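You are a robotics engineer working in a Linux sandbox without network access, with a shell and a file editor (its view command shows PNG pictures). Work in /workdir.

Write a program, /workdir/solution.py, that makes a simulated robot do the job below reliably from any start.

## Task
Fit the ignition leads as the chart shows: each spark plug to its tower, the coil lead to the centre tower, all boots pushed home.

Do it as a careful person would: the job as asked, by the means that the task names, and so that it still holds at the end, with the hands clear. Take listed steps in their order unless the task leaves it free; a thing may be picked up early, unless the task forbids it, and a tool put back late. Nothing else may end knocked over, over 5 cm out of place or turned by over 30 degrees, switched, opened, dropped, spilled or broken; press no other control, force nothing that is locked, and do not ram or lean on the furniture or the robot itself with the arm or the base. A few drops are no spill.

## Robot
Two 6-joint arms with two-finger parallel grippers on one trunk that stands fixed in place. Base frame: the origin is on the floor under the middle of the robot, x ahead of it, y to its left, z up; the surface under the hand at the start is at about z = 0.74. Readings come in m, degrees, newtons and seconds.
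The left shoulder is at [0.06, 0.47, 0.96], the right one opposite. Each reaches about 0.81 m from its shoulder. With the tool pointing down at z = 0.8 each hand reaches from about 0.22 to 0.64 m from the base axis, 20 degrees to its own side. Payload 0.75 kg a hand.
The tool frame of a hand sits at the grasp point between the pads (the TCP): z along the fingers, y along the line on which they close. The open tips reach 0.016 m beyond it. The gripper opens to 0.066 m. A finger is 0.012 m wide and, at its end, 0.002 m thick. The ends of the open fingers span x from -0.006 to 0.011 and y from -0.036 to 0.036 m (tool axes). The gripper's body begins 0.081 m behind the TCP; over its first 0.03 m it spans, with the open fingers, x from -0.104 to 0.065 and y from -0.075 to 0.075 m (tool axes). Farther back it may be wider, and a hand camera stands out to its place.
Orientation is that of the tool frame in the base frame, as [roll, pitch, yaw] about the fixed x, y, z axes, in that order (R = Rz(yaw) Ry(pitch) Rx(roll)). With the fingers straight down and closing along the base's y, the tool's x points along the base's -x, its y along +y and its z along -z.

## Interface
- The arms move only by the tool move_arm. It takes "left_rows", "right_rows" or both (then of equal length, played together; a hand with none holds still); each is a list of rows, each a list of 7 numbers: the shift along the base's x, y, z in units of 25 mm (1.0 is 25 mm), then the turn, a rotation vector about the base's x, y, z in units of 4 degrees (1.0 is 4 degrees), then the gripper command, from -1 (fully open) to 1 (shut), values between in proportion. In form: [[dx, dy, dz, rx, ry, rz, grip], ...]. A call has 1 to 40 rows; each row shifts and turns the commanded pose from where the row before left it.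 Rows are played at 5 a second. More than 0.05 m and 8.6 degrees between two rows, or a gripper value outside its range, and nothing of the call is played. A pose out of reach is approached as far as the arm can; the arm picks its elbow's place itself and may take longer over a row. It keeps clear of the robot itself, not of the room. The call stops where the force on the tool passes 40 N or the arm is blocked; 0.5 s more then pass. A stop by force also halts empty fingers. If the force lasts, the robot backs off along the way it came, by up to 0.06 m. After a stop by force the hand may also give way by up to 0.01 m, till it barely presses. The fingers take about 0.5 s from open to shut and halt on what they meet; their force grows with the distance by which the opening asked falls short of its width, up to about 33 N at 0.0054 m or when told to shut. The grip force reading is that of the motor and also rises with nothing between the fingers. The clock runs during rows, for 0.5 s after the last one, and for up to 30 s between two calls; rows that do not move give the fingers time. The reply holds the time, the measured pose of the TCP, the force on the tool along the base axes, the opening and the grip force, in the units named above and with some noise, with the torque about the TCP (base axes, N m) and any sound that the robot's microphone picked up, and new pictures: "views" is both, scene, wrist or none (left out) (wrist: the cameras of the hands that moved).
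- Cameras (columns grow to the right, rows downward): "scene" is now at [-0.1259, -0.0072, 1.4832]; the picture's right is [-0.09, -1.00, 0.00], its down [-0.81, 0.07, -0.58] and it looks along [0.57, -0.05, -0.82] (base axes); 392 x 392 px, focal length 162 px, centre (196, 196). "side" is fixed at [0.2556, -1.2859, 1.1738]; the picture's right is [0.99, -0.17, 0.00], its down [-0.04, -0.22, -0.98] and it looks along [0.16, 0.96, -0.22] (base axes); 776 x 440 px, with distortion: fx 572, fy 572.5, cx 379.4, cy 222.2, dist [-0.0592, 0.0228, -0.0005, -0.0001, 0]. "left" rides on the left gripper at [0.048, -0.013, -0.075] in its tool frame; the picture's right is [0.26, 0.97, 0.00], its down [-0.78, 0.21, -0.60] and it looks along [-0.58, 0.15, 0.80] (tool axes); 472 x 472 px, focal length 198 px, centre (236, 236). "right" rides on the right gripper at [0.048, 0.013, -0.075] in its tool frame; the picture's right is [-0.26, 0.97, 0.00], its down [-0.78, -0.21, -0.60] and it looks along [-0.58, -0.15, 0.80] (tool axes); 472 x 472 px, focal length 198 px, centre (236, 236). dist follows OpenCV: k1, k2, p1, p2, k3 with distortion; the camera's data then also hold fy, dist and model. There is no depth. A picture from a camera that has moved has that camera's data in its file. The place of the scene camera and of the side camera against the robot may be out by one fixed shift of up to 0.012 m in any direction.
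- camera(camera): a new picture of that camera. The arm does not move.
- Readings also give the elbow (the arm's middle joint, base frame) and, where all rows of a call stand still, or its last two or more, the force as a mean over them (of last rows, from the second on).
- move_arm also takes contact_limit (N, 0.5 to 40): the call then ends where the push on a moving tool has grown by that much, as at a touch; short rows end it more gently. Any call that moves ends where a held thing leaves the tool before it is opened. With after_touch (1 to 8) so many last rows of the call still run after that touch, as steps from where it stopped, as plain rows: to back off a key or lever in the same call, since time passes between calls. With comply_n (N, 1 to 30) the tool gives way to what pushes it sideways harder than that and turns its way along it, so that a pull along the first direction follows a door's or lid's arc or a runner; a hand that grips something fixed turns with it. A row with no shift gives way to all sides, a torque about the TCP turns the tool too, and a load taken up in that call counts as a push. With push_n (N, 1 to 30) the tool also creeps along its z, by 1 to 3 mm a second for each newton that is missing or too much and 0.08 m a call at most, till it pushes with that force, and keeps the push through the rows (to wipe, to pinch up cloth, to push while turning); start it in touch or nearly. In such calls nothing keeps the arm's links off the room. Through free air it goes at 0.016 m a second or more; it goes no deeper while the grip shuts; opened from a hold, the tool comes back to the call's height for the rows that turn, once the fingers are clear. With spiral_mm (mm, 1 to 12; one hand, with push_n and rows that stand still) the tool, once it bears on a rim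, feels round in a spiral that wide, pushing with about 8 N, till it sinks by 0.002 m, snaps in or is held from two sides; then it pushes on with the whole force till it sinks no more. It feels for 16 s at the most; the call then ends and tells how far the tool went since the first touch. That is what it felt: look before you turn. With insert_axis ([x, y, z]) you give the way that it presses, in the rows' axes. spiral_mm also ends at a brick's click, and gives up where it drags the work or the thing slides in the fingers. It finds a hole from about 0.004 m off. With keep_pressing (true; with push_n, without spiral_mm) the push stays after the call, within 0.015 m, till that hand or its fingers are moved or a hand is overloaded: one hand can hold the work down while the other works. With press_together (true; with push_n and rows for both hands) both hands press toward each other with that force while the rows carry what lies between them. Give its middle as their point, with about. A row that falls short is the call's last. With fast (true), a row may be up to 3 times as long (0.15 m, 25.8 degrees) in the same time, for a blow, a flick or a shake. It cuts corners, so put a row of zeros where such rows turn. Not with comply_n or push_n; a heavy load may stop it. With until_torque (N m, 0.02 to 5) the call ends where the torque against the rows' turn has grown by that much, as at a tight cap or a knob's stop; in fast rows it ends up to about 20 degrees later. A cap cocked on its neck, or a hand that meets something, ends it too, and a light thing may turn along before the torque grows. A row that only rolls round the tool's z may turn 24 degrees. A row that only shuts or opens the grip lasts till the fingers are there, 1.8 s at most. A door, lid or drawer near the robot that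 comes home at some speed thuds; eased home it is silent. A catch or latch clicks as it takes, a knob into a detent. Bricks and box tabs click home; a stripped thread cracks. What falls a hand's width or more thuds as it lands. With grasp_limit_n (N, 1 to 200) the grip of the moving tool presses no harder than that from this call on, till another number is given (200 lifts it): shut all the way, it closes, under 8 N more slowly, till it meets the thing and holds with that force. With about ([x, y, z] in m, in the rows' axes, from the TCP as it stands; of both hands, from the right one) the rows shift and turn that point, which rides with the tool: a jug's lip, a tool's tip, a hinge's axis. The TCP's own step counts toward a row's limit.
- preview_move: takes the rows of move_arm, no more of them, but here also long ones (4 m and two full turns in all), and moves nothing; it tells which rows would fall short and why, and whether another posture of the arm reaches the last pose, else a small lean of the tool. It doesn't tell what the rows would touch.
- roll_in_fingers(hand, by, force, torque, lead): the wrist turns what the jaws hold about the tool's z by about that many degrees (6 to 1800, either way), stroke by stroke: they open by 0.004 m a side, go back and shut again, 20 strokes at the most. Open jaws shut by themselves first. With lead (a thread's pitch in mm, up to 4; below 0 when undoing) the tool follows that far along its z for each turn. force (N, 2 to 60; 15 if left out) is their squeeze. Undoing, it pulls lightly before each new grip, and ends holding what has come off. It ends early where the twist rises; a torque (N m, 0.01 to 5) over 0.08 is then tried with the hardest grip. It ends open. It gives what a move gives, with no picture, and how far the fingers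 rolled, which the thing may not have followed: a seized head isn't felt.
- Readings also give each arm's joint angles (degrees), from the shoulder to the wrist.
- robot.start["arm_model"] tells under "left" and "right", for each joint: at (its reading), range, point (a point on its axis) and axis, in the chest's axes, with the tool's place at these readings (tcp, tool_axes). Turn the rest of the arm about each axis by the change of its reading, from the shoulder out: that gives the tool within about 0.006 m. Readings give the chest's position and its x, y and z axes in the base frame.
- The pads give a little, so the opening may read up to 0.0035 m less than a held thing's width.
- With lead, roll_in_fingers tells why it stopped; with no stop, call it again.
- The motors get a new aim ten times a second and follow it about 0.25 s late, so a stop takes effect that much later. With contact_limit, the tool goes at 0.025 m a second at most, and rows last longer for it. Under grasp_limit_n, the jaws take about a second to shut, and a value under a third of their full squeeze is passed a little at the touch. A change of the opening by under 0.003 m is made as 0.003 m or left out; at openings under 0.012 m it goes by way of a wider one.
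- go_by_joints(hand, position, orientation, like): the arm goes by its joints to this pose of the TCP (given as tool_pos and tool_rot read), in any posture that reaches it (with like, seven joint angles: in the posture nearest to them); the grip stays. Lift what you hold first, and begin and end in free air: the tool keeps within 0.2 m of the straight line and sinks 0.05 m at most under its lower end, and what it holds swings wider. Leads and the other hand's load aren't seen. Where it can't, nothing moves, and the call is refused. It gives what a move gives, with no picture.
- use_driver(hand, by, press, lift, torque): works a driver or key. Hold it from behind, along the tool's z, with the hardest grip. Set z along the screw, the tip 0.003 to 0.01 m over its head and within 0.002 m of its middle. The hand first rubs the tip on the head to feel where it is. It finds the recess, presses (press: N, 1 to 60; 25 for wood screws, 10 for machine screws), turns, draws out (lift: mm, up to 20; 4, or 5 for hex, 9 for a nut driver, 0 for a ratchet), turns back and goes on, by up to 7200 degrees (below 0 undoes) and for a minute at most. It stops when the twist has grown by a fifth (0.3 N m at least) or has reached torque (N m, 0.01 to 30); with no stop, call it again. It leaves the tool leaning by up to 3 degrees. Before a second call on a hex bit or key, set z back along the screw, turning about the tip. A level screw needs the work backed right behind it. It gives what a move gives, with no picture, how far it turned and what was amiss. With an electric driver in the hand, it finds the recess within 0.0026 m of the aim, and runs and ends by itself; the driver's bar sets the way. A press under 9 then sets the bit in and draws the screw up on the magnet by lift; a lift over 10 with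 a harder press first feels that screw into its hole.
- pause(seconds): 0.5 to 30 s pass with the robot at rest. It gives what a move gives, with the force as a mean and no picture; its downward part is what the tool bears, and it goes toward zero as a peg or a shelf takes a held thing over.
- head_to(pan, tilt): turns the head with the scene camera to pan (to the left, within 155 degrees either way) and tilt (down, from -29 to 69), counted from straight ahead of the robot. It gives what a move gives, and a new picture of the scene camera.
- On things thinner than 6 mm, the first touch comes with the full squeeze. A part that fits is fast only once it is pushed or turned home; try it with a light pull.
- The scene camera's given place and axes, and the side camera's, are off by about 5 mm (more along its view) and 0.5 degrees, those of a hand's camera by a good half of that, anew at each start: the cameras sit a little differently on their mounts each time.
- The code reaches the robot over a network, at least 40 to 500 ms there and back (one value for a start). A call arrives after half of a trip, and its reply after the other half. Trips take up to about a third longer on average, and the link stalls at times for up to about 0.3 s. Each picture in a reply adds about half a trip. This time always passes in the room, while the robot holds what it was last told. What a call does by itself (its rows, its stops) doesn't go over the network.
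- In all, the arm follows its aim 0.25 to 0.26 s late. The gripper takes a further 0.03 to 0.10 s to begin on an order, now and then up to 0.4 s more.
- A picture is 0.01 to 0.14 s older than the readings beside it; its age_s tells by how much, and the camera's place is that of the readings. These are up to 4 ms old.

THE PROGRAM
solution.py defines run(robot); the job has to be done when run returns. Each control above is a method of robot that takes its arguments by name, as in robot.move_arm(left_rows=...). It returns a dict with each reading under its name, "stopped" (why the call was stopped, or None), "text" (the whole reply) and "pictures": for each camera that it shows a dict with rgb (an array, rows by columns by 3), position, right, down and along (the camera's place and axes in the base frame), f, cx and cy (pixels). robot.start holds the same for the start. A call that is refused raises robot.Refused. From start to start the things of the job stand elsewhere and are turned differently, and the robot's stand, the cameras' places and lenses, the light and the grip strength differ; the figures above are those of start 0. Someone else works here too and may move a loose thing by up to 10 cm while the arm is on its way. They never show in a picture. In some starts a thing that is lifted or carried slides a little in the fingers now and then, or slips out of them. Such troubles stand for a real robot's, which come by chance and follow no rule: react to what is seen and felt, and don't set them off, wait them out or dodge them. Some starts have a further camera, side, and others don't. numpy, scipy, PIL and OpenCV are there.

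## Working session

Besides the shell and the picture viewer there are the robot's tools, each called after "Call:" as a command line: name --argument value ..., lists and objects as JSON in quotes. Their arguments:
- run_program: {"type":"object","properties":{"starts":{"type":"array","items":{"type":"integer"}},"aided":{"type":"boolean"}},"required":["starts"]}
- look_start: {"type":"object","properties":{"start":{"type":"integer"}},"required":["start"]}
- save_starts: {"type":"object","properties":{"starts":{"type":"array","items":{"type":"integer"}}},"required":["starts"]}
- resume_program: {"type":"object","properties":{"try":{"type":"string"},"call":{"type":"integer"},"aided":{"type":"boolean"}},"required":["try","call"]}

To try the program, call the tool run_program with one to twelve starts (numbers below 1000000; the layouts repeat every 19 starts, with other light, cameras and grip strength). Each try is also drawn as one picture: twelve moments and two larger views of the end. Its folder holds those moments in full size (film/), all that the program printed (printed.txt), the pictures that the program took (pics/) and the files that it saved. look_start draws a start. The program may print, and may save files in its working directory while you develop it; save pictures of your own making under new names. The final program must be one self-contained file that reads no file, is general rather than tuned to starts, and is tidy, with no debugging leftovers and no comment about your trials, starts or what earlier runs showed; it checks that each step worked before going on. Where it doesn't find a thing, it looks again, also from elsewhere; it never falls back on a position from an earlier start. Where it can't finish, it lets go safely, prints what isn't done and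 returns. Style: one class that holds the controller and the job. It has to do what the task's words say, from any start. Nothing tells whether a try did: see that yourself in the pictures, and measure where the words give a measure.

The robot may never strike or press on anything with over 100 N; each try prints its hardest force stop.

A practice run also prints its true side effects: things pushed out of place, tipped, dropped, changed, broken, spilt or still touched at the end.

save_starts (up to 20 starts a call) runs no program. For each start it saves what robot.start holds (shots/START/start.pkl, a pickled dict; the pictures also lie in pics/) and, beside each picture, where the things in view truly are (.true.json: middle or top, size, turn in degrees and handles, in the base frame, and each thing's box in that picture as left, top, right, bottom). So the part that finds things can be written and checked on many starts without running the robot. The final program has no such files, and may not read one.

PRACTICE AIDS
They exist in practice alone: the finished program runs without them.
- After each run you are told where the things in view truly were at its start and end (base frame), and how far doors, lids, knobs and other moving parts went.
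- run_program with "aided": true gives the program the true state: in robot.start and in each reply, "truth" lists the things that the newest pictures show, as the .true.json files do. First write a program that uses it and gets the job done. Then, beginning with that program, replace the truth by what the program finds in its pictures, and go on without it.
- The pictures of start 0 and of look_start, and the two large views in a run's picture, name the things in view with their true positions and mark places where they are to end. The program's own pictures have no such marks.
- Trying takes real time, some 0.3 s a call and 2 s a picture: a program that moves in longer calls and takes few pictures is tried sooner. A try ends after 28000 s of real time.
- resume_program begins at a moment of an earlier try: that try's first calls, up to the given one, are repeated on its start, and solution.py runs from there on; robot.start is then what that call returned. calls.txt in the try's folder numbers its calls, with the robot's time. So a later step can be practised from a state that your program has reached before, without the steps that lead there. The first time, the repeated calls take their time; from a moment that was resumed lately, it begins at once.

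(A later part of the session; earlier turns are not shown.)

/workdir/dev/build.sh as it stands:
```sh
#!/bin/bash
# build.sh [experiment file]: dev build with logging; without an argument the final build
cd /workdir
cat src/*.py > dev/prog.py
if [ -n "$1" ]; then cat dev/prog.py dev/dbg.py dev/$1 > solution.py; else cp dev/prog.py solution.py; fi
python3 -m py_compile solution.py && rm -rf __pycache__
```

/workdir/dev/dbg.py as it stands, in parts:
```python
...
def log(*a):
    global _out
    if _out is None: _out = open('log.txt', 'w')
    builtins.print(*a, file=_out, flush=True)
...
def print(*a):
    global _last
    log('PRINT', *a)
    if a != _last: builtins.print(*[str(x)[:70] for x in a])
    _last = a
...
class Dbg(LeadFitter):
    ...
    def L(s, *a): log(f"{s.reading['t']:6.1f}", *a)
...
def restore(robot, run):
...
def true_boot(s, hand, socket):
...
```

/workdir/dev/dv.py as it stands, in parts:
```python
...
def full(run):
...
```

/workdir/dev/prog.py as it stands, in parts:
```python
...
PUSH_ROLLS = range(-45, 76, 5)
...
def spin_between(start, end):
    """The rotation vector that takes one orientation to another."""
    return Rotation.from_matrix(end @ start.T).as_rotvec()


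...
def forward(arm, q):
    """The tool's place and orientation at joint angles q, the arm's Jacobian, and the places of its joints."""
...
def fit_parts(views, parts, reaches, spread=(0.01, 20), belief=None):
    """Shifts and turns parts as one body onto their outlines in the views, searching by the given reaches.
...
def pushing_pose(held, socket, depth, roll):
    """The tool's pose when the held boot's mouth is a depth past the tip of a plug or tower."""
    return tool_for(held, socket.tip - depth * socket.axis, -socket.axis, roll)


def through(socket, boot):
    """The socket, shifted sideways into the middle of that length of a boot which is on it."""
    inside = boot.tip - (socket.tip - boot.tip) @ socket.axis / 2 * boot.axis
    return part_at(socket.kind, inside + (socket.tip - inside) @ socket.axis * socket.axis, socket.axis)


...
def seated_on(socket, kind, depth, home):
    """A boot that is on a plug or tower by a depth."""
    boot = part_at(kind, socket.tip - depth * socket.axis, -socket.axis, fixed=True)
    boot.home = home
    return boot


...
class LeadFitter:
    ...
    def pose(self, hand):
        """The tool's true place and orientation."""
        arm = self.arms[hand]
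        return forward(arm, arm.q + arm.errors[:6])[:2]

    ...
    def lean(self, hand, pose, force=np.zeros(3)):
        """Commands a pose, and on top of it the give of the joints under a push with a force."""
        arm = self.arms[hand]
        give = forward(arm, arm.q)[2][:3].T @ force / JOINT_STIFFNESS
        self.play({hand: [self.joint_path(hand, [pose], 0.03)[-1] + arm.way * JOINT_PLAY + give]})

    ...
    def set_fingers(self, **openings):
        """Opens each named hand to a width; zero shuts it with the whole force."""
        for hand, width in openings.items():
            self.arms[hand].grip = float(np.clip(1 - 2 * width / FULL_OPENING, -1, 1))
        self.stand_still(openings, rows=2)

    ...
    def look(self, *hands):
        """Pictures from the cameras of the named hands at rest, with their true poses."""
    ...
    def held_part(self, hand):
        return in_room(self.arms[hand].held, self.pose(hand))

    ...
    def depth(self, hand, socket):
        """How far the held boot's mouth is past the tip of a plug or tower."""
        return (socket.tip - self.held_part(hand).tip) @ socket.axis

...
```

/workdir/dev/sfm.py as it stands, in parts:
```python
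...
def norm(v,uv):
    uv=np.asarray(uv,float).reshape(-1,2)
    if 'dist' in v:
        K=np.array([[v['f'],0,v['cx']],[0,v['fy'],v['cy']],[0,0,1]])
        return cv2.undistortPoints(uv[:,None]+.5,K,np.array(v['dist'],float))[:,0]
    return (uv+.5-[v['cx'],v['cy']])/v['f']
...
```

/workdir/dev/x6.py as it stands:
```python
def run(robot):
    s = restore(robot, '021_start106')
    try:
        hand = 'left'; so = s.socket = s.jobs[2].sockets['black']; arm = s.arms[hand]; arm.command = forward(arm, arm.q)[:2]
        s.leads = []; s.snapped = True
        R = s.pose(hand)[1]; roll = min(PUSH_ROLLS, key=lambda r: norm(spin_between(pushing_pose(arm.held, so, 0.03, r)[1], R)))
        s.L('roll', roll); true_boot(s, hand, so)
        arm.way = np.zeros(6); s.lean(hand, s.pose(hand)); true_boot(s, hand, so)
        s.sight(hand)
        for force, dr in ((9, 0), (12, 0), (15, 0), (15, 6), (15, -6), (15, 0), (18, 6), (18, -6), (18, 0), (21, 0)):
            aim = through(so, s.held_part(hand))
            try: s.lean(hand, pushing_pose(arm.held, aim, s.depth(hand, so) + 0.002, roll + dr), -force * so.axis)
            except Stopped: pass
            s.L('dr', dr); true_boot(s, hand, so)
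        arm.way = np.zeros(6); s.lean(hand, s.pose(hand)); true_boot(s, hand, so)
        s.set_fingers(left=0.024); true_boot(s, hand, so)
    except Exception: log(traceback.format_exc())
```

```bash
cd /workdir/src; PYTHONPATH=../dev python3 ../dev/e1.py; rm -rf __pycache__; cd ..; dev/build.sh x4.py; python3 dev/names.py; diff -r src src_021 | grep -c '^[<>]'; sed -n '/def press/,/def push_home/p' src/n_job.py
```

```text
undefined set()
unused ['__init__']
no attr []
long []
34
    def press(self, hand, socket, aim, roll):
        """Presses the held boot along a socket, harder where it sticks, till it has snapped on and goes no farther.

        Once it is part of the way on, the boot itself shows where the socket is. Tells whether it has come so far.
        """
        arm, force, self.snapped, threaded = self.arms[hand], 0.0, False, False
        home, depth = HOME_DEPTH[arm.held.kind], self.depth(hand, socket)
        with suppress(Stopped):
            while not self.snapped and depth < home + 0.005 and force <= (MOST_PUSH if threaded else 6):
                self.lean(hand, pushing_pose(arm.held, aim, depth + 0.003, roll), -force * socket.axis)
                if self.depth(hand, socket) < depth + 0.0012 and not self.snapped:
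                    force += 3
                    if depth > home / 4:
                        self.sight(hand)
                        aim = through(socket, self.held_part(hand))
                        threaded = norm(aim.tip - socket.tip) < 0.005
                depth = self.depth(hand, socket)
            for force, twist in SEATING if self.snapped else ():
                self.lean(hand, pushing_pose(arm.held, aim, depth + 0.002, roll + twist), -force * socket.axis)
                felt = socket.axis @ self.reading[hand + "_force"]
                if (felt > MOST_PUSH - 2 and not twist) or self.depth(hand, socket) > depth + 0.005:
                    break
        arm.way = np.zeros(6)
        self.lean(hand, self.pose(hand))
        return threaded or self.snapped

    def grip_from_behind(self, hand, socket, roll):
        """Lets go of a boot that is part of the way on, and takes it by its tapered end, where it cannot slide."""
        arm, depth = self.arms[hand], self.likely_depth(hand, socket)
        behind = part_at(arm.held.kind, PAD + length(arm.held) * arm.held.axis, arm.held.axis)
        self.set_fingers(**{hand: 2 * radius(behind) + 0.005})
        for short in (0.008, 0.004, 0):
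            self.move(step=0.01, **{hand: [pushing_pose(behind, socket, depth - short, roll)]})
        arm.held = behind
        self.set_fingers(**{hand: 0})

    def push_home(self, job, lead, kind):
```

Call:
run_program --starts '[125,110,109,98,111,97,105,95,102,93]'

```text
start 125: the program ran to its end; ended at 961 s after 667 calls; force stops 0; side effects: none; picture: runs/023_start125/film.png
truly, at the start (base frame, m): plug lead middle [0.314, 0.155, 0.745]; plug boot middle [0.324, 0.425, 0.749], turned -2.0 degrees; tower boot middle [0.305, -0.107, 0.75], turned 178.0 degrees; plug lead middle [0.338, -0.029, 0.746]; plug boot middle [0.389, 0.236, 0.755], turned -17.0 degrees; tower boot middle [0.315, -0.289, 0.75], turned 176.0 degrees; plug lead middle [0.42, 0.154, 0.745]; plug boot middle [0.371, 0.42, 0.749], turned 10.0 degrees; tower boot middle [0.468, -0.103, 0.75], turned -170.0 degrees; plug lead middle [0.381, 0.07, 0.745]; plug boot middle [0.283, 0.32, 0.75], turned 26.0 degrees; tower boot middle [0.454, -0.181, 0.75], turned -165.0 degrees; coil lead middle [0.449, -0.411, 0.753]; tower boot middle [0.366, -0.375, 0.75], turned 91.0 degrees
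truly, at the end (base frame, m): plug lead middle [0.369, -0.161, 0.907]; plug boot middle [0.457, -0.06, 0.817], turned -108.0 degrees; tower boot middle [0.518, -0.244, 0.882], turned -162.0 degrees; plug lead middle [0.407, 0.007, 0.842]; plug boot middle [0.457, 0.21, 0.817], turned -139.0 degrees; tower boot middle [0.484, -0.196, 0.85], turned -128.0 degrees; plug lead middle [0.377, -0.066, 0.862]; plug boot middle [0.457, 0.12, 0.817], turned -136.0 degrees; tower boot middle [0.484, -0.243, 0.849], turned -146.0 degrees; plug lead middle [0.37, -0.096, 0.889]; plug boot middle [0.457, 0.03, 0.817], turned -123.0 degrees; tower boot middle [0.517, -0.197, 0.882], turned -168.0 degrees; coil lead middle [0.447, -0.296, 0.837]; tower boot middle [0.501, -0.221, 0.866], turned 157.0 degrees
Setback: stopped in row 2 (left hand): the held thing left the tool; t
All leads are fitted and home.

start 110: the program ran to its end; ended at 936 s after 665 calls; force stops 0; side effects: none; picture: runs/023_start110/film.png
truly, at the start (base frame, m): plug lead middle [0.316, 0.052, 0.745]; plug boot middle [0.313, 0.322, 0.749], turned 0.0 degrees; tower boot middle [0.318, -0.21, 0.75], turned -180.0 degrees; plug lead middle [0.354, -0.013, 0.745]; plug boot middle [0.354, 0.257, 0.749], turned 0.0 degrees; tower boot middle [0.354, -0.275, 0.75], turned -180.0 degrees; plug lead middle [0.406, 0.083, 0.745]; plug boot middle [0.388, 0.351, 0.749], turned 7.0 degrees; tower boot middle [0.372, -0.174, 0.75], turned 163.0 degrees; plug lead middle [0.459, -0.037, 0.745]; plug boot middle [0.449, 0.233, 0.749], turned 2.0 degrees; tower boot middle [0.469, -0.299, 0.75], turned -179.0 degrees; coil lead middle [0.413, -0.383, 0.753]; tower boot middle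 [0.313, -0.327, 0.75], turned 85.0 degrees
truly, at the end (base frame, m): plug lead middle [0.37, -0.16, 0.91]; plug boot middle [0.457, -0.06, 0.817], turned -106.0 degrees; tower boot middle [0.518, -0.243, 0.882], turned -149.0 degrees; plug lead middle [0.37, -0.097, 0.892]; plug boot middle [0.457, 0.03, 0.817], turned -120.0 degrees; tower boot middle [0.517, -0.197, 0.882], turned -169.0 degrees; plug lead middle [0.374, -0.064, 0.864]; plug boot middle [0.457, 0.12, 0.817], turned -138.0 degrees; tower boot middle [0.484, -0.243, 0.849], turned -161.0 degrees; plug lead middle [0.399, 0.003, 0.846]; plug boot middle [0.457, 0.21, 0.817], turned -136.0 degrees; tower boot middle [0.484, -0.196, 0.849], turned -128.0 degrees; coil lead middle [0.447, -0.295, 0.836]; tower boot middle [0.501, -0.22, 0.866], turned 154.0 degrees
All leads are fitted and home.

start 109: the program ran to its end; ended at 784 s after 568 calls; force stops 0; side effects: none; picture: runs/023_start109/film.png
truly, at the start (base frame, m): plug lead middle [0.301, 0.024, 0.745]; plug boot middle [0.301, 0.294, 0.749], turned 0.0 degrees; tower boot middle [0.3, -0.238, 0.75], turned 180.0 degrees; plug lead middle [0.354, -0.013, 0.745]; plug boot middle [0.354, 0.257, 0.749], turned 0.0 degrees; tower boot middle [0.354, -0.275, 0.75], turned -180.0 degrees; plug lead middle [0.429, 0.073, 0.745]; plug boot middle [0.413, 0.343, 0.749], turned 3.0 degrees; tower boot middle [0.447, -0.188, 0.75], turned -176.0 degrees; plug lead middle [0.391, -0.013, 0.747]; plug boot middle [0.36, 0.254, 0.768], turned 32.0 degrees; tower boot middle [0.404, -0.274, 0.75], turned -179.0 degrees; coil lead middle [0.444, -0.41, 0.753]; tower boot middle [0.356, -0.377, 0.75], turned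 95.0 degrees
truly, at the end (base frame, m): plug lead middle [0.37, -0.16, 0.911]; plug boot middle [0.457, -0.06, 0.817], turned -107.0 degrees; tower boot middle [0.517, -0.244, 0.883], turned 170.0 degrees; plug lead middle [0.369, -0.097, 0.894]; plug boot middle [0.457, 0.03, 0.817], turned -120.0 degrees; tower boot middle [0.517, -0.197, 0.882], turned -154.0 degrees; plug lead middle [0.395, 0.002, 0.849]; plug boot middle [0.457, 0.21, 0.817], turned -135.0 degrees; tower boot middle [0.484, -0.196, 0.849], turned -146.0 degrees; plug lead middle [0.375, -0.062, 0.865]; plug boot middle [0.457, 0.12, 0.817], turned -136.0 degrees; tower boot middle [0.484, -0.243, 0.849], turned 140.0 degrees; coil lead middle [0.448, -0.295, 0.836]; tower boot middle [0.501, -0.22, 0.866], turned 161.0 degrees
All leads are fitted and home.

start 98: the program ran to its end; ended at 1056 s after 749 calls; force stops 1, the hardest at 40 N; side effects: none; picture: runs/023_start98/film.png
truly, at the start (base frame, m): plug lead middle [0.311, 0.06, 0.745]; plug boot middle [0.308, 0.33, 0.749], turned 0.0 degrees; tower boot middle [0.313, -0.202, 0.75], turned -180.0 degrees; plug lead middle [0.345, -0.019, 0.745]; plug boot middle [0.357, 0.251, 0.749], turned -3.0 degrees; tower boot middle [0.333, -0.281, 0.75], turned 177.0 degrees; plug lead middle [0.442, 0.073, 0.749]; plug boot middle [0.445, 0.343, 0.749], turned -180.0 degrees; tower boot middle [0.439, -0.188, 0.751], turned 18.0 degrees; plug lead middle [0.486, -0.047, 0.75]; plug boot middle [0.432, 0.218, 0.75], turned -162.0 degrees; tower boot middle [0.537, -0.304, 0.75], turned -172.0 degrees; coil lead middle [0.424, -0.39, 0.753]; tower boot middle [0.333, -0.341, 0.75], turned 94.0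 degrees; firing order chart middle [0.772, -0.16, 0.873], turned -89.0 degrees
truly, at the end (base frame, m): plug lead middle [0.371, -0.16, 0.913]; plug boot middle [0.457, -0.06, 0.817], turned -108.0 degrees; tower boot middle [0.518, -0.243, 0.882], turned -154.0 degrees; plug lead middle [0.37, -0.094, 0.893]; plug boot middle [0.457, 0.03, 0.817], turned 153.0 degrees; tower boot middle [0.517, -0.197, 0.882], turned -152.0 degrees; plug lead middle [0.398, 0.005, 0.85]; plug boot middle [0.457, 0.21, 0.817], turned 46.0 degrees; tower boot middle [0.484, -0.196, 0.849], turned 33.0 degrees; plug lead middle [0.377, -0.062, 0.869]; plug boot middle [0.457, 0.12, 0.817], turned 52.0 degrees; tower boot middle [0.484, -0.243, 0.849], turned 33.0 degrees; coil lead middle [0.448, -0.294, 0.836]; tower boot middle [0.501, -0.22, 0.866], turned 153.0 degrees
Setback: the left hand cannot reach [0.46 0.03 0.83]
Setback: stopped in row 4 (left hand): the force on the tool passed it
All leads are fitted and home.

start 111: the program ran to its end; ended at 985 s after 673 calls; force stops 0; side effects: none; picture: runs/023_start111/film.png
truly, at the start (base frame, m): plug lead middle [0.32, 0.094, 0.745]; plug boot middle [0.336, 0.364, 0.749], turned -3.0 degrees; tower boot middle [0.304, -0.167, 0.75], turned 177.0 degrees; plug lead middle [0.359, -0.023, 0.745]; plug boot middle [0.36, 0.247, 0.749], turned 0.0 degrees; tower boot middle [0.358, -0.285, 0.75], turned 180.0 degrees; plug lead middle [0.403, 0.15, 0.748]; plug boot middle [0.484, 0.393, 0.749], turned -3.0 degrees; tower boot middle [0.222, -0.016, 0.728], turned 72.0 degrees; plug lead middle [0.45, -0.096, 0.745]; plug boot middle [0.42, 0.173, 0.749], turned 6.0 degrees;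 tower boot middle [0.483, -0.356, 0.75], turned -169.0 degrees; coil lead middle [0.425, -0.399, 0.753]; tower boot middle [0.327, -0.361, 0.75], turned 97.0 degrees
truly, at the end (base frame, m): plug lead middle [0.37, -0.16, 0.908]; plug boot middle [0.457, -0.06, 0.817], turned -106.0 degrees; tower boot middle [0.518, -0.243, 0.882], turned -148.0 degrees; plug lead middle [0.367, -0.097, 0.891]; plug boot middle [0.454, 0.03, 0.819], turned -118.0 degrees; tower boot middle [0.517, -0.197, 0.882], turned 170.0 degrees; plug lead middle [0.455, 0.007, 0.834]; plug boot middle [0.457, 0.21, 0.817], turned 101.0 degrees; tower boot middle [0.484, -0.196, 0.85], turned -63.0 degrees; plug lead middle [0.374, -0.064, 0.862]; plug boot middle [0.457, 0.12, 0.817], turned -134.0 degrees; tower boot middle [0.484, -0.243, 0.849], turned 144.0 degrees; coil lead middle [0.447, -0.294, 0.835]; tower boot middle [0.501, -0.22, 0.866], turned 153.0 degrees
All leads are fitted and home.

start 97: the program ran to its end; ended at 1003 s after 662 calls; force stops 0; side effects: none; picture: runs/023_start97/film.png
truly, at the start (base frame, m): plug lead middle [0.311, 0.043, 0.745]; plug boot middle [0.305, 0.313, 0.749], turned 1.0 degrees; tower boot middle [0.317, -0.219, 0.75], turned -179.0 degrees; plug lead middle [0.354, -0.013, 0.745]; plug boot middle [0.354, 0.257, 0.749], turned 0.0 degrees; tower boot middle [0.354, -0.275, 0.75], turned 180.0 degrees; plug lead middle [0.357, 0.133, 0.746]; plug boot middle [0.364, 0.391, 0.749], turned 14.0 degrees; tower boot middle [0.244, -0.091, 0.732], turned 102.0 degrees; plug lead middle [0.46, -0.038, 0.745]; plug boot middle [0.416, 0.229, 0.749], turned 11.0 degrees; tower boot middle [0.505, -0.295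, 0.75], turned -167.0 degrees; coil lead middle [0.45, -0.416, 0.754]; tower boot middle [0.359, -0.386, 0.75], turned 88.0 degrees
truly, at the end (base frame, m): plug lead middle [0.37, -0.159, 0.91]; plug boot middle [0.457, -0.06, 0.817], turned -106.0 degrees; tower boot middle [0.518, -0.243, 0.882], turned -148.0 degrees; plug lead middle [0.37, -0.096, 0.893]; plug boot middle [0.457, 0.03, 0.817], turned -119.0 degrees; tower boot middle [0.517, -0.197, 0.882], turned 171.0 degrees; plug lead middle [0.374, -0.064, 0.864]; plug boot middle [0.457, 0.12, 0.817], turned -136.0 degrees; tower boot middle [0.484, -0.243, 0.849], turned -173.0 degrees; plug lead middle [0.397, 0.004, 0.846]; plug boot middle [0.457, 0.21, 0.817], turned -138.0 degrees; tower boot middle [0.484, -0.196, 0.849], turned -136.0 degrees; coil lead middle [0.447, -0.296, 0.838]; tower boot middle [0.501, -0.22, 0.866], turned 155.0 degrees
All leads are fitted and home.

start 105: the program ran to its end; ended at 886 s after 620 calls; force stops 0; side effects: none; picture: runs/023_start105/film.png
truly, at the start (base frame, m): plug lead middle [0.326, 0.088, 0.745]; plug boot middle [0.34, 0.358, 0.749], turned -3.0 degrees; tower boot middle [0.311, -0.173, 0.75], turned 177.0 degrees; plug lead middle [0.354, -0.013, 0.745]; plug boot middle [0.354, 0.257, 0.749], turned 0.0 degrees; tower boot middle [0.354, -0.275, 0.75], turned -180.0 degrees; plug lead middle [0.38, 0.104, 0.749]; plug boot middle [0.437, 0.344, 0.749], turned 7.0 degrees; tower boot middle [0.203, -0.05, 0.705], turned -55.0 degrees; plug lead middle [0.359, -0.011, 0.754]; plug boot middle [0.387, 0.252, 0.749], turned 164.0 degrees; tower boot middle [0.408, -0.264, 0.751], turned -171.0 degrees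; coil lead middle [0.439, -0.386, 0.753]; tower boot middle [0.374, -0.327, 0.75], turned 88.0 degrees
truly, at the end (base frame, m): plug lead middle [0.371, -0.158, 0.911]; plug boot middle [0.457, -0.06, 0.817], turned -108.0 degrees; tower boot middle [0.518, -0.243, 0.882], turned -155.0 degrees; plug lead middle [0.369, -0.095, 0.893]; plug boot middle [0.457, 0.03, 0.817], turned -123.0 degrees; tower boot middle [0.517, -0.197, 0.882], turned 164.0 degrees; plug lead middle [0.376, -0.063, 0.867]; plug boot middle [0.457, 0.12, 0.817], turned -45.0 degrees; tower boot middle [0.484, -0.243, 0.849], turned 63.0 degrees; plug lead middle [0.399, 0.002, 0.85]; plug boot middle [0.457, 0.21, 0.817], turned 81.0 degrees; tower boot middle [0.484, -0.196, 0.849], turned -9.0 degrees; coil lead middle [0.448, -0.293, 0.833]; tower boot middle [0.501, -0.221, 0.866], turned 158.0 degrees
All leads are fitted and home.

start 95: the program ran to its end; ended at 901 s after 652 calls; force stops 0; side effects: none; picture: runs/023_start95/film.png
truly, at the start (base frame, m): plug lead middle [0.322, 0.073, 0.745]; plug boot middle [0.337, 0.343, 0.749], turned -3.0 degrees; tower boot middle [0.308, -0.189, 0.75], turned 177.0 degrees; plug lead middle [0.446, -0.1, 0.745]; plug boot middle [0.454, 0.17, 0.749], turned -2.0 degrees; tower boot middle [0.438, -0.362, 0.75], turned 178.0 degrees; plug lead middle [0.478, 0.061, 0.745]; plug boot middle [0.48, 0.332, 0.749], turned 0.0 degrees; tower boot middle [0.476, -0.201, 0.75], turned 180.0 degrees; plug lead middle [0.402, 0.092, 0.745]; plug boot middle [0.387, 0.362, 0.749], turned 3.0 degrees; tower boot middle [0.416, -0.169, 0.75], turned -177.0 degrees; coil lead middle [0.444, -0.413, 0.753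]; tower boot middle [0.352, -0.38, 0.75], turned 88.0 degrees
truly, at the end (base frame, m): plug lead middle [0.37, -0.16, 0.909]; plug boot middle [0.457, -0.06, 0.817], turned -106.0 degrees; tower boot middle [0.518, -0.243, 0.882], turned -154.0 degrees; plug lead middle [0.377, -0.063, 0.864]; plug boot middle [0.457, 0.12, 0.817], turned 97.0 degrees; tower boot middle [0.484, -0.243, 0.849], turned -113.0 degrees; plug lead middle [0.403, 0.004, 0.845]; plug boot middle [0.457, 0.21, 0.817], turned -137.0 degrees; tower boot middle [0.484, -0.196, 0.849], turned -126.0 degrees; plug lead middle [0.369, -0.096, 0.89]; plug boot middle [0.457, 0.03, 0.817], turned -136.0 degrees; tower boot middle [0.517, -0.197, 0.882], turned -160.0 degrees; coil lead middle [0.448, -0.296, 0.839]; tower boot middle [0.501, -0.22, 0.866], turned 153.0 degrees
All leads are fitted and home.

start 102: the program ran to its end; ended at 862 s after 620 calls; force stops 0; side effects: none; picture: runs/023_start102/film.png
truly, at the start (base frame, m): plug lead middle [0.323, 0.09, 0.745]; plug boot middle [0.33, 0.36, 0.749], turned -2.0 degrees; tower boot middle [0.316, -0.171, 0.75], turned 178.0 degrees; plug lead middle [0.347, -0.022, 0.745]; plug boot middle [0.352, 0.248, 0.749], turned -1.0 degrees; tower boot middle [0.341, -0.284, 0.75], turned 179.0 degrees; plug lead middle [0.382, 0.065, 0.745]; plug boot middle [0.379, 0.335, 0.749], turned 1.0 degrees; tower boot middle [0.384, -0.197, 0.75], turned -179.0 degrees; plug lead middle [0.414, -0.058, 0.745]; plug boot middle [0.412, 0.212, 0.749], turned 0.0 degrees; tower boot middle [0.416, -0.32, 0.75], turned -180.0 degrees; coil lead middle [0.445, -0.412, 0.754]; tower boot middle [0.355, -0.376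, 0.75], turned 85.0 degrees
truly, at the end (base frame, m): plug lead middle [0.37, -0.16, 0.91]; plug boot middle [0.457, -0.06, 0.817], turned -106.0 degrees; tower boot middle [0.518, -0.243, 0.882], turned -155.0 degrees; plug lead middle [0.369, -0.097, 0.892]; plug boot middle [0.457, 0.03, 0.817], turned -120.0 degrees; tower boot middle [0.517, -0.197, 0.882], turned -154.0 degrees; plug lead middle [0.375, -0.066, 0.864]; plug boot middle [0.457, 0.12, 0.817], turned -137.0 degrees; tower boot middle [0.484, -0.243, 0.849], turned -148.0 degrees; plug lead middle [0.395, 0.003, 0.848]; plug boot middle [0.457, 0.21, 0.817], turned -133.0 degrees; tower boot middle [0.484, -0.196, 0.849], turned -149.0 degrees; coil lead middle [0.447, -0.296, 0.838]; tower boot middle [0.501, -0.22, 0.866], turned 153.0 degrees
All leads are fitted and home.

start 93: the program ran to its end; ended at 1393 s after 728 calls; force stops 0; side effects: none; picture: runs/023_start93/film.png
truly, at the start (base frame, m): plug lead middle [0.433, 0.149, 0.747]; plug boot middle [0.404, 0.418, 0.749], turned 5.0 degrees; tower boot middle [0.472, -0.11, 0.751], turned -178.0 degrees; plug lead middle [0.318, -0.026, 0.745]; plug boot middle [0.333, 0.244, 0.749], turned -4.0 degrees; tower boot middle [0.321, -0.288, 0.75], turned -176.0 degrees; plug lead middle [0.377, 0.059, 0.745]; plug boot middle [0.353, 0.328, 0.749], turned 8.0 degrees; tower boot middle [0.379, -0.202, 0.75], turned -178.0 degrees; plug lead middle [0.449, 0.001, 0.745]; plug boot middle [0.458, 0.271, 0.749], turned -2.0 degrees; tower boot middle [0.439, -0.261, 0.75], turned 179.0 degrees; coil lead middle [0.421, -0.41, 0.754]; tower boot middle [0.308, -0.381, 0.75], turned 86.0 degrees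; firing order chart middle [0.768, -0.204, 0.873], turned -95.0 degrees
truly, at the end (base frame, m): plug lead middle [0.402, 0.004, 0.844]; plug boot middle [0.457, 0.21, 0.817], turned -134.0 degrees; tower boot middle [0.484, -0.196, 0.849], turned 158.0 degrees; plug lead middle [0.37, -0.158, 0.91]; plug boot middle [0.457, -0.06, 0.817], turned -106.0 degrees; tower boot middle [0.518, -0.243, 0.882], turned -174.0 degrees; plug lead middle [0.37, -0.097, 0.892]; plug boot middle [0.457, 0.03, 0.817], turned -123.0 degrees; tower boot middle [0.518, -0.197, 0.882], turned -146.0 degrees; plug lead middle [0.375, -0.064, 0.864]; plug boot middle [0.457, 0.12, 0.817], turned -135.0 degrees; tower boot middle [0.484, -0.243, 0.849], turned -175.0 degrees; coil lead middle [0.448, -0.297, 0.839]; tower boot middle [0.501, -0.22, 0.866], turned 153.0 degrees
Setback: stopped in row 5 (left hand): the held thing left the tool; t
All leads are fitted and home.
```

```bash
cd /workdir; cp -r src src_023; grep -n "FIT\|PRESS\|PRINT\|SIGHT" runs/023_start111/log.txt | cut -c1-150
```

```text
57: 231.5 FIT the lead of plug 1
99: 303.2    SIGHT l [5.0 7.6] slant 69 moved [-2.7 -2.7] f0.77 
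129: 328.1    PRESS left from -7 to 30.4 on True snapped True 15:6 23:9 24:12 !
133: 338.7    SIGHT r [3.9 9.9] slant 49 moved [0.1 2.4] f0.61 
164: 365.4    PRESS right from -7 to 16.8 on True snapped True 12:6 12:9 15:12 !
175: 389.3 FIT the lead of plug 2
217: 459.0    SIGHT l [6.3 4.7] slant 74 moved [-1.0 -0.8] f0.80 
257: 493.0    PRESS left from -6 to 33.7 on True snapped True 22:6 22:9 23:12 24:15 25:18 27:21 30:12 !
261: 504.1    SIGHT r [1.9 13.2] slant 69 moved [1.4 -1.5] f0.68 
290: 528.7    PRESS right from -4 to 16.9 on True snapped True 11:6 12:9 16:12 !
298: 554.7 FIT the lead of plug 3
338: 610.7    SIGHT l [4.7 7.9] slant 75 moved [-0.2 -0.0] f0.77 
376: 643.1    PRESS left from -5 to 29.7 on True snapped True 17:6 23:9 23:12 24:15 25:18 27:21 !
380: 654.4    SIGHT r [2.7 9.9] slant 70 moved [1.1 1.3] f0.66 
416: 685.9    PRESS right from -5 to 16.5 on True snapped True 9:6 11:9 12:12 13:15 13:18 17:21 !
422: 711.6 FIT the coil lead
437: 763.1    SIGHT r [1.9 8.5] slant 49 moved [0.5 2.3] f0.70 
466: 787.5    PRESS right from -6 to 16.8 on True snapped True 12:6 12:9 14:12 !
472: 813.0 FIT the lead of plug 4
514: 868.5    SIGHT l [5.4 8.1] slant 62 moved [-2.9 -1.8] f0.70 
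534: 886.0    PRESS left from -6 to 15.2 on False snapped False 15:6
536: 889.7    SIGHT l [5.7 7.6] slant 69 moved [0.5 -5.9] f0.69 
566: 914.6    PRESS left from -5 to 30.9 on True snapped True 12:6 23:9 24:12 24:15 !
570: 925.8    SIGHT r [3.7 11.0] slant 58 moved [1.3 0.0] f0.56 
595: 946.7    PRESS right from -6 to 17.9 on True snapped True 12:6 15:9 !
598:PRINT All leads are fitted and home.
```

```bash
cd /workdir; grep -n "FIT\|PRESS\|PRINT\|SIGHT" runs/023_start98/log.txt | cut -c1-170
```

```text
9:  73.0 FIT the lead of plug 1
52: 133.0    SIGHT l [5.1 8.7] slant 64 moved [-1.8 1.2] f0.60 
83: 158.7    PRESS left from -6 to 34.0 on True snapped True 25:6 26:9 27:12 30:15 !
87: 169.2    SIGHT r [2.8 12.9] slant 51 moved [2.7 0.6] f0.61 
113: 190.3    PRESS right from -6 to 18.9 on True snapped True 17:6 !
164: 363.9 FIT the lead of plug 2
206: 419.9    SIGHT l [4.1 9.6] slant 78 moved [-0.4 0.8] f0.66 
245: 451.4    PRESS left from -6 to 32.3 on True snapped True 24:6 23:9 24:12 25:15 26:18 !
249: 462.4    SIGHT r [3.1 7.4] slant 40 moved [-0.5 1.8] f0.70 
273: 482.3    PRESS right from -6 to 17.2 on True snapped True 13:6 17:9 !
281: 506.1 FIT the lead of plug 3
325: 564.4    SIGHT l [2.7 12.6] slant 72 moved [-1.1 1.7] f0.73 
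355:PRINT Setback: the left hand cannot reach [0.46 0.03 0.83]
357:PRINT Setback: stopped in row 4 (left hand): the force on the tool passed its limit at 40 N (the readings are from after the stop); the commanded pose is now the meas
381: 632.5 FIT the lead of plug 3
426: 692.7    SIGHT l [-1.7 20.6] slant 66 moved [7.4 3.4] f0.68 
438: 703.1    PRESS left from -7 to 10.3 on False snapped False 6:6
440: 706.5    SIGHT l [4.5 17.5] slant 61 moved [-7.0 2.3] f0.66 
450: 715.0    PRESS left from -6 to -1.8 on False snapped False -2:6
452: 718.2    SIGHT l [3.9 18.1] slant 61 moved [0.9 0.1] f0.63 
492: 751.4    PRESS left from -6 to 32.9 on True snapped True 18:6 19:9 23:12 24:15 25:18 26:21 30:24 !
496: 762.3    SIGHT r [2.4 10.4] slant 53 moved [1.9 0.7] f0.62 
527: 787.9    PRESS right from -6 to 17.0 on True snapped True 12:6 13:9 14:12 16:15 !
533: 811.5 FIT the coil lead
548: 861.0    SIGHT r [4.1 8.7] slant 45 moved [-0.1 1.8] f0.74 
576: 884.0    PRESS right from -6 to 17.7 on True snapped True 13:6 14:9 15:12 !
582: 907.9 FIT the lead of plug 4
626: 961.2    SIGHT l [7.1 7.9] slant 60 moved [-3.9 -0.1] f0.60 
656: 986.4    PRESS left from -6 to 30.1 on True snapped True 15:6 23:9 25:12 !
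660: 997.4    SIGHT r [3.3 7.6] slant 53 moved [-0.1 0.3] f0.69 
686:1018.5    PRESS right from -5 to 16.0 on True snapped True 13:6 !
689:PRINT All leads are fitted and home.
```

```bash
cd /workdir; sed -n '336,379p' runs/023_start111/log.txt | cut -c1-150 | tr -s ' '
```

```text
 609.7 picked l at [407 33 896] err [1.4 2.2 -1.6] [ 0.4 0.3 -0.2] F [ 5. -6. -1.] op 0.0171
 609.7 PUSH black
 610.7 SIGHT l [4.7 7.9] slant 75 moved [-0.2 -0.0] f0.77 
 612.9 push_home l at [405 31 853] err [-1.5 -0.2 4.3] [-0.3 -0.6 0.4] F [ 1. -1. 2.] op 0.0171
 613.7 push_home l at [411 31 844] err [-2.2 -0.2 -0.8] [ 0. 0.4 -0.2] F [-6. 6. 0.] op 0.0171
 614.6 push_home l at [420 31 842] err [0.8 -0.5 -0.4] [-0.2 0.1 -0. ] F [-6. 7. 0.] op 0.0171
 615.4 push_home l at [424 30 840] err [0.6 -0.9 -0.3] [ 0.1 -0.2 -0.4] F [-8. 7. 0.] op 0.0171
 616.2 lean 0N mouth [-1.7 0.5 -0.6] F [-7. 8. -3.] op 0.0171
 617.1 lean 0N mouth [0.9 0.2 -1.5] F [-8. 8. -3.] op 0.0171
 617.9 lean 0N mouth [2.3 -0.1 -1.2] F [-8. 8. -4.] op 0.0171
 618.7 lean 0N mouth [4.3 -0.5 -1.2] F [-9. 7. -4.] op 0.0171
 619.8 lean 0N mouth [7.1 -0.1 -0.1] F [-8. 8. -4.] op 0.0171
 620.6 lean 0N mouth [9.1 -0.5 -0.1] F [-9. 8. -3.] op 0.0171
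 621.4 lean 0N mouth [10.0 -1.1 0.3] F [-11. 10. -2.] op 0.0171
 622.2 sight l [4.6 7.8] slant 74 moved [0.1 0.2] f0.76 
 623.2 lean 3N mouth [14.2 -0.7 1.2] F [-7. 2. -0.] op 0.0171
 624.0 lean 3N mouth [15.4 -0.9 0.8] F [-13. 10. -2.] op 0.0171
 624.8 sight l [4.4 7.9] slant 74 moved [0.2 0.1] f0.77 
 625.8 lean 6N mouth [17.3 -0.7 0.7] F [-14. 6. -2.] op 0.0171
 626.7 lean 6N mouth [20.9 -0.5 0.8] F [-14. 7. -3.] op 0.0171
 627.5 lean 6N mouth [22.4 -0.6 0.8] F [-18. 12. -1.] op 0.0171
 628.3 lean 6N mouth [22.6 -0.7 0.7] F [-20. 13. -2.] op 0.0171
 629.1 sight l [4.7 7.9] slant 75 moved [-0.3 -0.2] f0.77 
 630.1 lean 9N mouth [23.0 -0.8 0.9] F [-16. 5. 1.] op 0.0171
 630.9 sight l [4.6 8.0] slant 74 moved [0.1 0.1] f0.70 
 631.8 lean 12N mouth [23.4 -0.6 0.8] F [-23. 11. -2.] op 0.0171
 632.7 sight l [4.7 8.0] slant 74 moved [-0.0 0.0] f0.77 
 633.6 lean 15N mouth [24.3 -0.5 0.7] F [-18. -1. 4.] op 0.0171
 634.4 sight l [4.6 8.0] slant 74 moved [0.1 -0.0] f0.72 
 635.4 lean 18N mouth [24.6 -0.1 0.5] F [-29. 9. 0.] op 0.0167
 636.2 sight l [4.8 7.6] slant 74 moved [-0.3 0.1] f0.77 
 637.1 lean 21N mouth [27.2 -0.0 0.7] F [-23. 2. 1.] op 0.0171
 637.9 [reply] None ['heard: snap']
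 637.9 lean 21N mouth [29.6 0.1 0.9] F [-30. 8. -2.] op 0.0171
 638.8 lean 12N mouth [29.6 0.1 0.8] F [-24. 8. -1.] op 0.0167
 639.6 lean 12N mouth [30.0 -0.1 0.4] F [-14. -3. 11.] op 0.0167
 640.4 lean 15N mouth [29.9 0.0 0.3] F [-26. 8. -2.] op 0.0167
 641.2 lean 18N mouth [30.1 -0.1 0.2] F [-27. 6. -0.] op 0.0167
 642.1 lean 21N mouth [30.2 0.2 0.2] F [-33. 9. -0.] op 0.0167
 643.1 lean 0N mouth [29.7 -0.3 0.4] F [ 5. -7. 5.] op 0.0167
 643.1 PRESS left from -5 to 29.7 on True snapped True 17:6 23:9 23:12 24:15 25:18 27:21 !
 645.8 release l at [462 41 863] err [-0.1 -0.8 -6.0] [ 0.2 0.4 -0. ] F [-1. 0. -2.] op 0.0228
 647.5 pushed r at [489 -202 963] err [0.5 0.2 -5.7] [0. 1.1 0.1] F [-0. -1. -3.] op 0.0125
 653.4 PUSH red
```

```bash
cd /workdir; sed -n '281,284p;324,380p' runs/023_start98/log.txt | cut -c1-150 | tr -s ' '
```

```text
 506.1 FIT the lead of plug 3
 506.1 PICK left b[359 253 748]h87e0s0.91 cost 3.6 slant 75 head 87 roll -8 front 0.270
 506.1 PICK right r[329 -291 750]h-92e-2s0.95 cost 0.2 slant 55 head -92 roll 0 front 0.270
 534.0 pick l at [352 237 797] err [1.7 1.8 -0.7] [-0.2 0.1 0.4] F [ 3. -4. -3.] op 0.0306
 563.5 PUSH black
 564.4 SIGHT l [2.7 12.6] slant 72 moved [-1.1 1.7] f0.73 
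 566.3 push_home l at [406 30 860] err [-1.3 0.9 6.8] [-0.7 -0.3 -0.2] F [1. 0. 2.] op 0.0173
 567.3 push_home l at [414 29 850] err [-0.6 -0.9 -0.1] [0.1 0. 0.1] F [-6. 6. -1.] op 0.0173
 568.1 push_home l at [420 29 847] err [-0.3 -0.3 -0.0] [-0.1 0.1 0.3] F [-7. 6. 0.] op 0.0173
 568.9 push_home l at [424 30 845] err [-0.8 1.0 0.0] [ 0.1 0. -0.3] F [-5. 5. 1.] op 0.0173
 569.7 lean 0N mouth [-3.4 -0.5 -0.4] F [-5. 6. -3.] op 0.0173
 570.5 lean 0N mouth [-0.1 -0.6 -0.2] F [-7. 7. -3.] op 0.0173
 571.3 lean 0N mouth [3.6 -0.6 -0.5] F [-6. 6. -2.] op 0.0173
 572.1 lean 0N mouth [7.1 -0.7 -0.4] F [-7. 6. -2.] op 0.0173
 573.0 lean 0N mouth [9.1 -0.8 -0.4] F [-10. 8. -2.] op 0.0173
 573.8 lean 0N mouth [9.7 -1.3 -0.9] F [-10. 9. -3.] op 0.0173
 574.6 sight l [2.7 12.8] slant 76 moved [-0.1 -2.1] f0.78 
 575.5 lean 3N mouth [14.5 -0.2 0.1] F [-10. 7. -2.] op 0.017
 576.2 lean 3N mouth [15.7 -0.8 -0.3] F [-16. 12. -3.] op 0.017
 577.1 sight l [2.3 13.1] slant 80 moved [0.4 -1.5] f0.74 
 577.9 lean 6N mouth [21.1 -0.4 0.7] F [-13. 8. -2.] op 0.017
 578.7 lean 6N mouth [22.7 -0.6 0.5] F [-18. 10. -1.] op 0.017
 579.5 lean 6N mouth [22.9 -0.8 0.4] F [-22. 13. -1.] op 0.017
 580.4 sight l [2.4 13.2] slant 82 moved [-0.1 -1.1] f0.71 
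 581.5 lean 9N mouth [23.6 -0.3 0.8] F [-14. 2. 12.] op 0.017
 582.3 sight l [2.5 13.1] slant 83 moved [-0.1 -0.7] f0.77 
 583.2 lean 12N mouth [23.9 -0.1 1.1] F [-22. 7. 2.] op 0.0168
 584.0 sight l [2.8 12.8] slant 83 moved [-0.3 -0.3] f0.78 
 585.0 lean 15N mouth [24.0 0.1 1.2] F [-25. 8. 2.] op 0.0168
 585.8 sight l [2.7 13.1] slant 83 moved [0.1 0.5] f0.71 
 586.7 lean 18N mouth [25.6 -0.3 0.7] F [-30. 12. 0.] op 0.0168
 587.5 lean 18N mouth [27.8 0.1 0.9] F [-26. 8. -1.] op 0.0168
 588.3 [reply] None ['heard: snap']
 588.3 lean 18N mouth [30.4 0.2 0.8] F [-27. 9. 1.] op 0.0168
 588.3 lean 12N mouth [30.4 0.2 0.8] F [-27. 9. 1.] op 0.0168
PRINT Setback: the left hand cannot reach [0.46 0.03 0.83]
 590.7 [reply] stopped in row 4 (left hand): the force on the tool passed its limit at 40 N (the readings are from after the stop); the commanded p
PRINT Setback: stopped in row 4 (left hand): the force on the tool passed its limit at 40 N (the readings are from after the stop); the commanded pose
 592.1 put_down l at [428 40 886] err [20.8 10.1 -17.3] [ 0.1 -1.2 0.1] F [ 6. -6. -2.] op 0.0168
 593.2 put_down l at [407 30 904] err [-0.2 -0.6 0.8] [ 0.3 -0.2 0.5] F [ 5. -4. -1.] op 0.0168
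 593.2 put_down r at [489 -205 972] err [1.1 0.2 0.0] [-0. 0. 0.] F [9. 4. 1.] op 0.0126
 597.0 put_down l at [310 244 1006] err [-0.1 -3.6 12.9] [ 1.9 -0.7 -1.4] F [ 3. -4. 0.] op 0.0168
 597.0 put_down r at [309 -255 999] err [-0.6 0.9 10.3] [-2.3 0.3 1.2] F [-0. -0. 2.] op 0.0126
 599.0 put_down l at [309 231 882] err [-1.5 3.9 -0.8] [0.4 0.1 0.1] F [ 1. -1. 2.] op 0.0168
 599.0 put_down r at [308 -279 880] err [-2.0 -2.2 1.3] [-0.4 -0.1 -0.1] F [1. 1. 2.] op 0.0126
 600.8 put_down l at [308 228 802] err [-1.7 0.8 -0.9] [-0.3 0.1 0. ] F [1. 0. 2.] op 0.0168
 600.8 put_down r at [309 -279 798] err [-1.5 -2.3 -0.7] [ 0.2 -0.2 -0.2] F [-1. 0. 2.] op 0.0126
 601.6 put_down l at [310 236 803] err [0.3 -1.6 0.7] [ 0.2 -0.2 0.1] F [ 3. -4. -2.] op 0.0168
 601.6 put_down r at [311 -267 799] err [0.5 -0.8 0.5] [-0.4 0. -0.2] F [-2. -5. 1.] op 0.0126
 602.9 put_down l at [355 237 789] err [1.3 -0.3 -0.3] [-0.5 0. -0.2] F [-1. 2. 0.] op 0.0168
 602.9 put_down r at [332 -263 789] err [0.3 1.3 -1.1] [0.2 0.2 0.3] F [-4. -5. 1.] op 0.0126
 604.6 put_down l at [353 239 767] err [-1.7 2.0 -0.1] [0.4 0.2 0.1] F [ 1. -0. 5.] op 0.0168
 606.3 put_down r at [332 -263 762] err [0.1 0.2 1.0] [0.2 0. 0.2] F [-3. -3. 3.] op 0.0126
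 608.9 release l at [347 228 808] err [0.3 -0.1 -0.8] [0.1 0.1 0.1] F [-1. 0. -5.] op 0.0228
 608.9 release r at [332 -238 797] err [-0.9 0.4 -1.5] [-0.4 -0.2 -0. ] F [-1. -0. -4.] op 0.0258
 632.5 STOCK 5 cpu 16s views 145 - 156
 0 b[360 258 749]h74e-1s0.93 r[336 -280 752]h-84e-0s0.92
 1 b[311 334 748]h89e-0s0.92 r[310 -212 751]h-91e1s0.90
 2 c[526 -371 780]h-0e0F r[323 -346 750]h-177e1s0.97
 632.5 plan b[360 258 749]h74e-1s0.93 3.1
 632.5 plan r[336 -280 752]h-84e-0s0.92 0.2
```

```bash
cd /workdir; grep -n " 63[5-9]\.\| 64[0-6]\." runs/023_start111/calls.txt | cut -c1-120; cat > dev/t.py <<'E'
from dv import *
s,V=full('023_start111')
print([j.name for j in s.jobs])
for n,(idx,leads) in enumerate(s.data['stocks']):
    W=[V[i] for i in idx]
    out=[]
    for j in s.jobs:
        if 'black' not in j.sockets: continue
        so=j.sockets['black']; b=seated_on(so,'black',.031,True)
        f=fit_parts(W,[b],(.005,.003,.002,.001),(.003,2))[0]
        out.append(f"{j.name[-1]}: {(so.tip-f.tip)@so.axis*1000:.1f} f{f.found:.2f}" if f.found>.3 else '-')
    print(n,W[0].t,out)
E
cd dev; python3 t.py
```

```text
411:411 635.4 s move_arm
412:412 636.2 s move_arm
413:413 637.1 s move_arm
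414:414 637.9 s move_arm
415:415 638.8 s move_arm
416:416 639.6 s move_arm
417:417 640.4 s move_arm
418:418 641.2 s move_arm
419:419 642.1 s move_arm
420:420 643.1 s move_arm
421:421 644.3 s move_arm
422:422 645.8 s move_arm
423:423 646.6 s move_arm
['the lead of plug 1', 'the lead of plug 2', 'the lead of plug 3', 'the coil lead', 'the lead of plug 4']
0 61.2 ['-', '-', '-', '-']
1 142.2 ['-', '-', '-', '-']
2 218.1 ['-', '-', '-', '-']
3 375.8 ['1: 32.6 f0.60', '-', '-', '-']
4 541.1 ['1: 32.2 f0.63', '2: 32.1 f0.62', '-', '-']
5 698.0 ['1: 32.8 f0.64', '2: 31.7 f0.58', '3: 28.8 f0.63', '-']
6 799.2 ['1: 32.0 f0.66', '2: 31.6 f0.59', '3: 29.2 f0.69', '-']
7 957.5 ['1: 32.9 f0.63', '2: 31.4 f0.54', '3: 28.4 f0.65', '4: 32.1 f0.52']
```

```bash
cd /workdir; python3 - <<'E'
t=open('dev/x6.py').read()
open('dev/x7.py','w').write('''def run(robot):
    s = restore(robot, '023_start111')
    try:
        hand = 'left'; so = s.socket = s.jobs[2].sockets['black']; arm = s.arms[hand]; arm.command = forward(arm, arm.q)[:2]
        s.leads = []; s.snapped = True
        R = s.pose(hand)[1]; roll = min(PUSH_ROLLS, key=lambda r: norm(spin_between(pushing_pose(arm.held, so, 0.03, r)[1], R)))
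        s.L('roll', roll); true_boot(s, hand, so)
        for force, dr in ((12, 0), (18, 0), (24, 0), (27, 0), (0, 0), (15, 8), (15, -8), (15, 0), (21, 0), (0, 0)):
            aim = through(so, s.held_part(hand))
            try: s.lean(hand, pushing_pose(arm.held, aim, s.depth(hand, so) + 0.002 * (force > 0), roll + dr), -force * so.axis)
            except Setback as e: s.L(e)
            s.L('dr', dr); true_boot(s, hand, so)
        s.set_fingers(left=0.024); true_boot(s, hand, so)
        s.L([b for b in s.look(hand)[0].truth if 'boot' in b['name'] or 'plug' in b['name']])
    except Exception: log(traceback.format_exc())
''')
E
dev/build.sh x7.py
```

```text
(no output)
```

Call:
resume_program --try "023_start111" --call 420 --aided true

```text
start 111: the program ran to its end; ended at 664 s after 23 calls; force stops 0; side effects: ig lead b is still touched; picture: runs/024_start111/film.png
truly, at the start (base frame, m): plug lead middle [0.32, 0.094, 0.745]; plug boot middle [0.336, 0.364, 0.749], turned -3.0 degrees; tower boot middle [0.304, -0.167, 0.75], turned 177.0 degrees; plug lead middle [0.359, -0.023, 0.745]; plug boot middle [0.36, 0.247, 0.749], turned 0.0 degrees; tower boot middle [0.358, -0.285, 0.75], turned 180.0 degrees; plug lead middle [0.403, 0.15, 0.748]; plug boot middle [0.484, 0.393, 0.749], turned -3.0 degrees; tower boot middle [0.222, -0.016, 0.728], turned 72.0 degrees; plug lead middle [0.45, -0.096, 0.745]; plug boot middle [0.42, 0.173, 0.749], turned 6.0 degrees; tower boot middle [0.483, -0.356, 0.75], turned -169.0 degrees; coil lead middle [0.425, -0.399, 0.753]; tower boot middle [0.327, -0.361, 0.75], turned 97.0 degrees
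truly, at the end (base frame, m): plug lead middle [0.319, 0.094, 0.745]; plug boot middle [0.336, 0.364, 0.749], turned -3.0 degrees; tower boot middle [0.304, -0.167, 0.75], turned 177.0 degrees; plug lead middle [0.357, -0.084, 0.934]; plug boot middle [0.455, 0.03, 0.819], turned -119.0 degrees; tower boot middle [0.486, -0.198, 0.947], turned 170.0 degrees; plug lead middle [0.454, 0.006, 0.834]; plug boot middle [0.457, 0.21, 0.817], turned 101.0 degrees; tower boot middle [0.484, -0.196, 0.85], turned -63.0 degrees; plug lead middle [0.377, -0.064, 0.872]; plug boot middle [0.457, 0.12, 0.817], turned -134.0 degrees; tower boot middle [0.485, -0.243, 0.849], turned 144.0 degrees; coil lead middle [0.426, -0.4, 0.753]; tower boot middle [0.327, -0.362, 0.75], turned 96.0 degrees; firing order chart middle [0.822, -0.165, 0.873], turned -92.0 degrees
```

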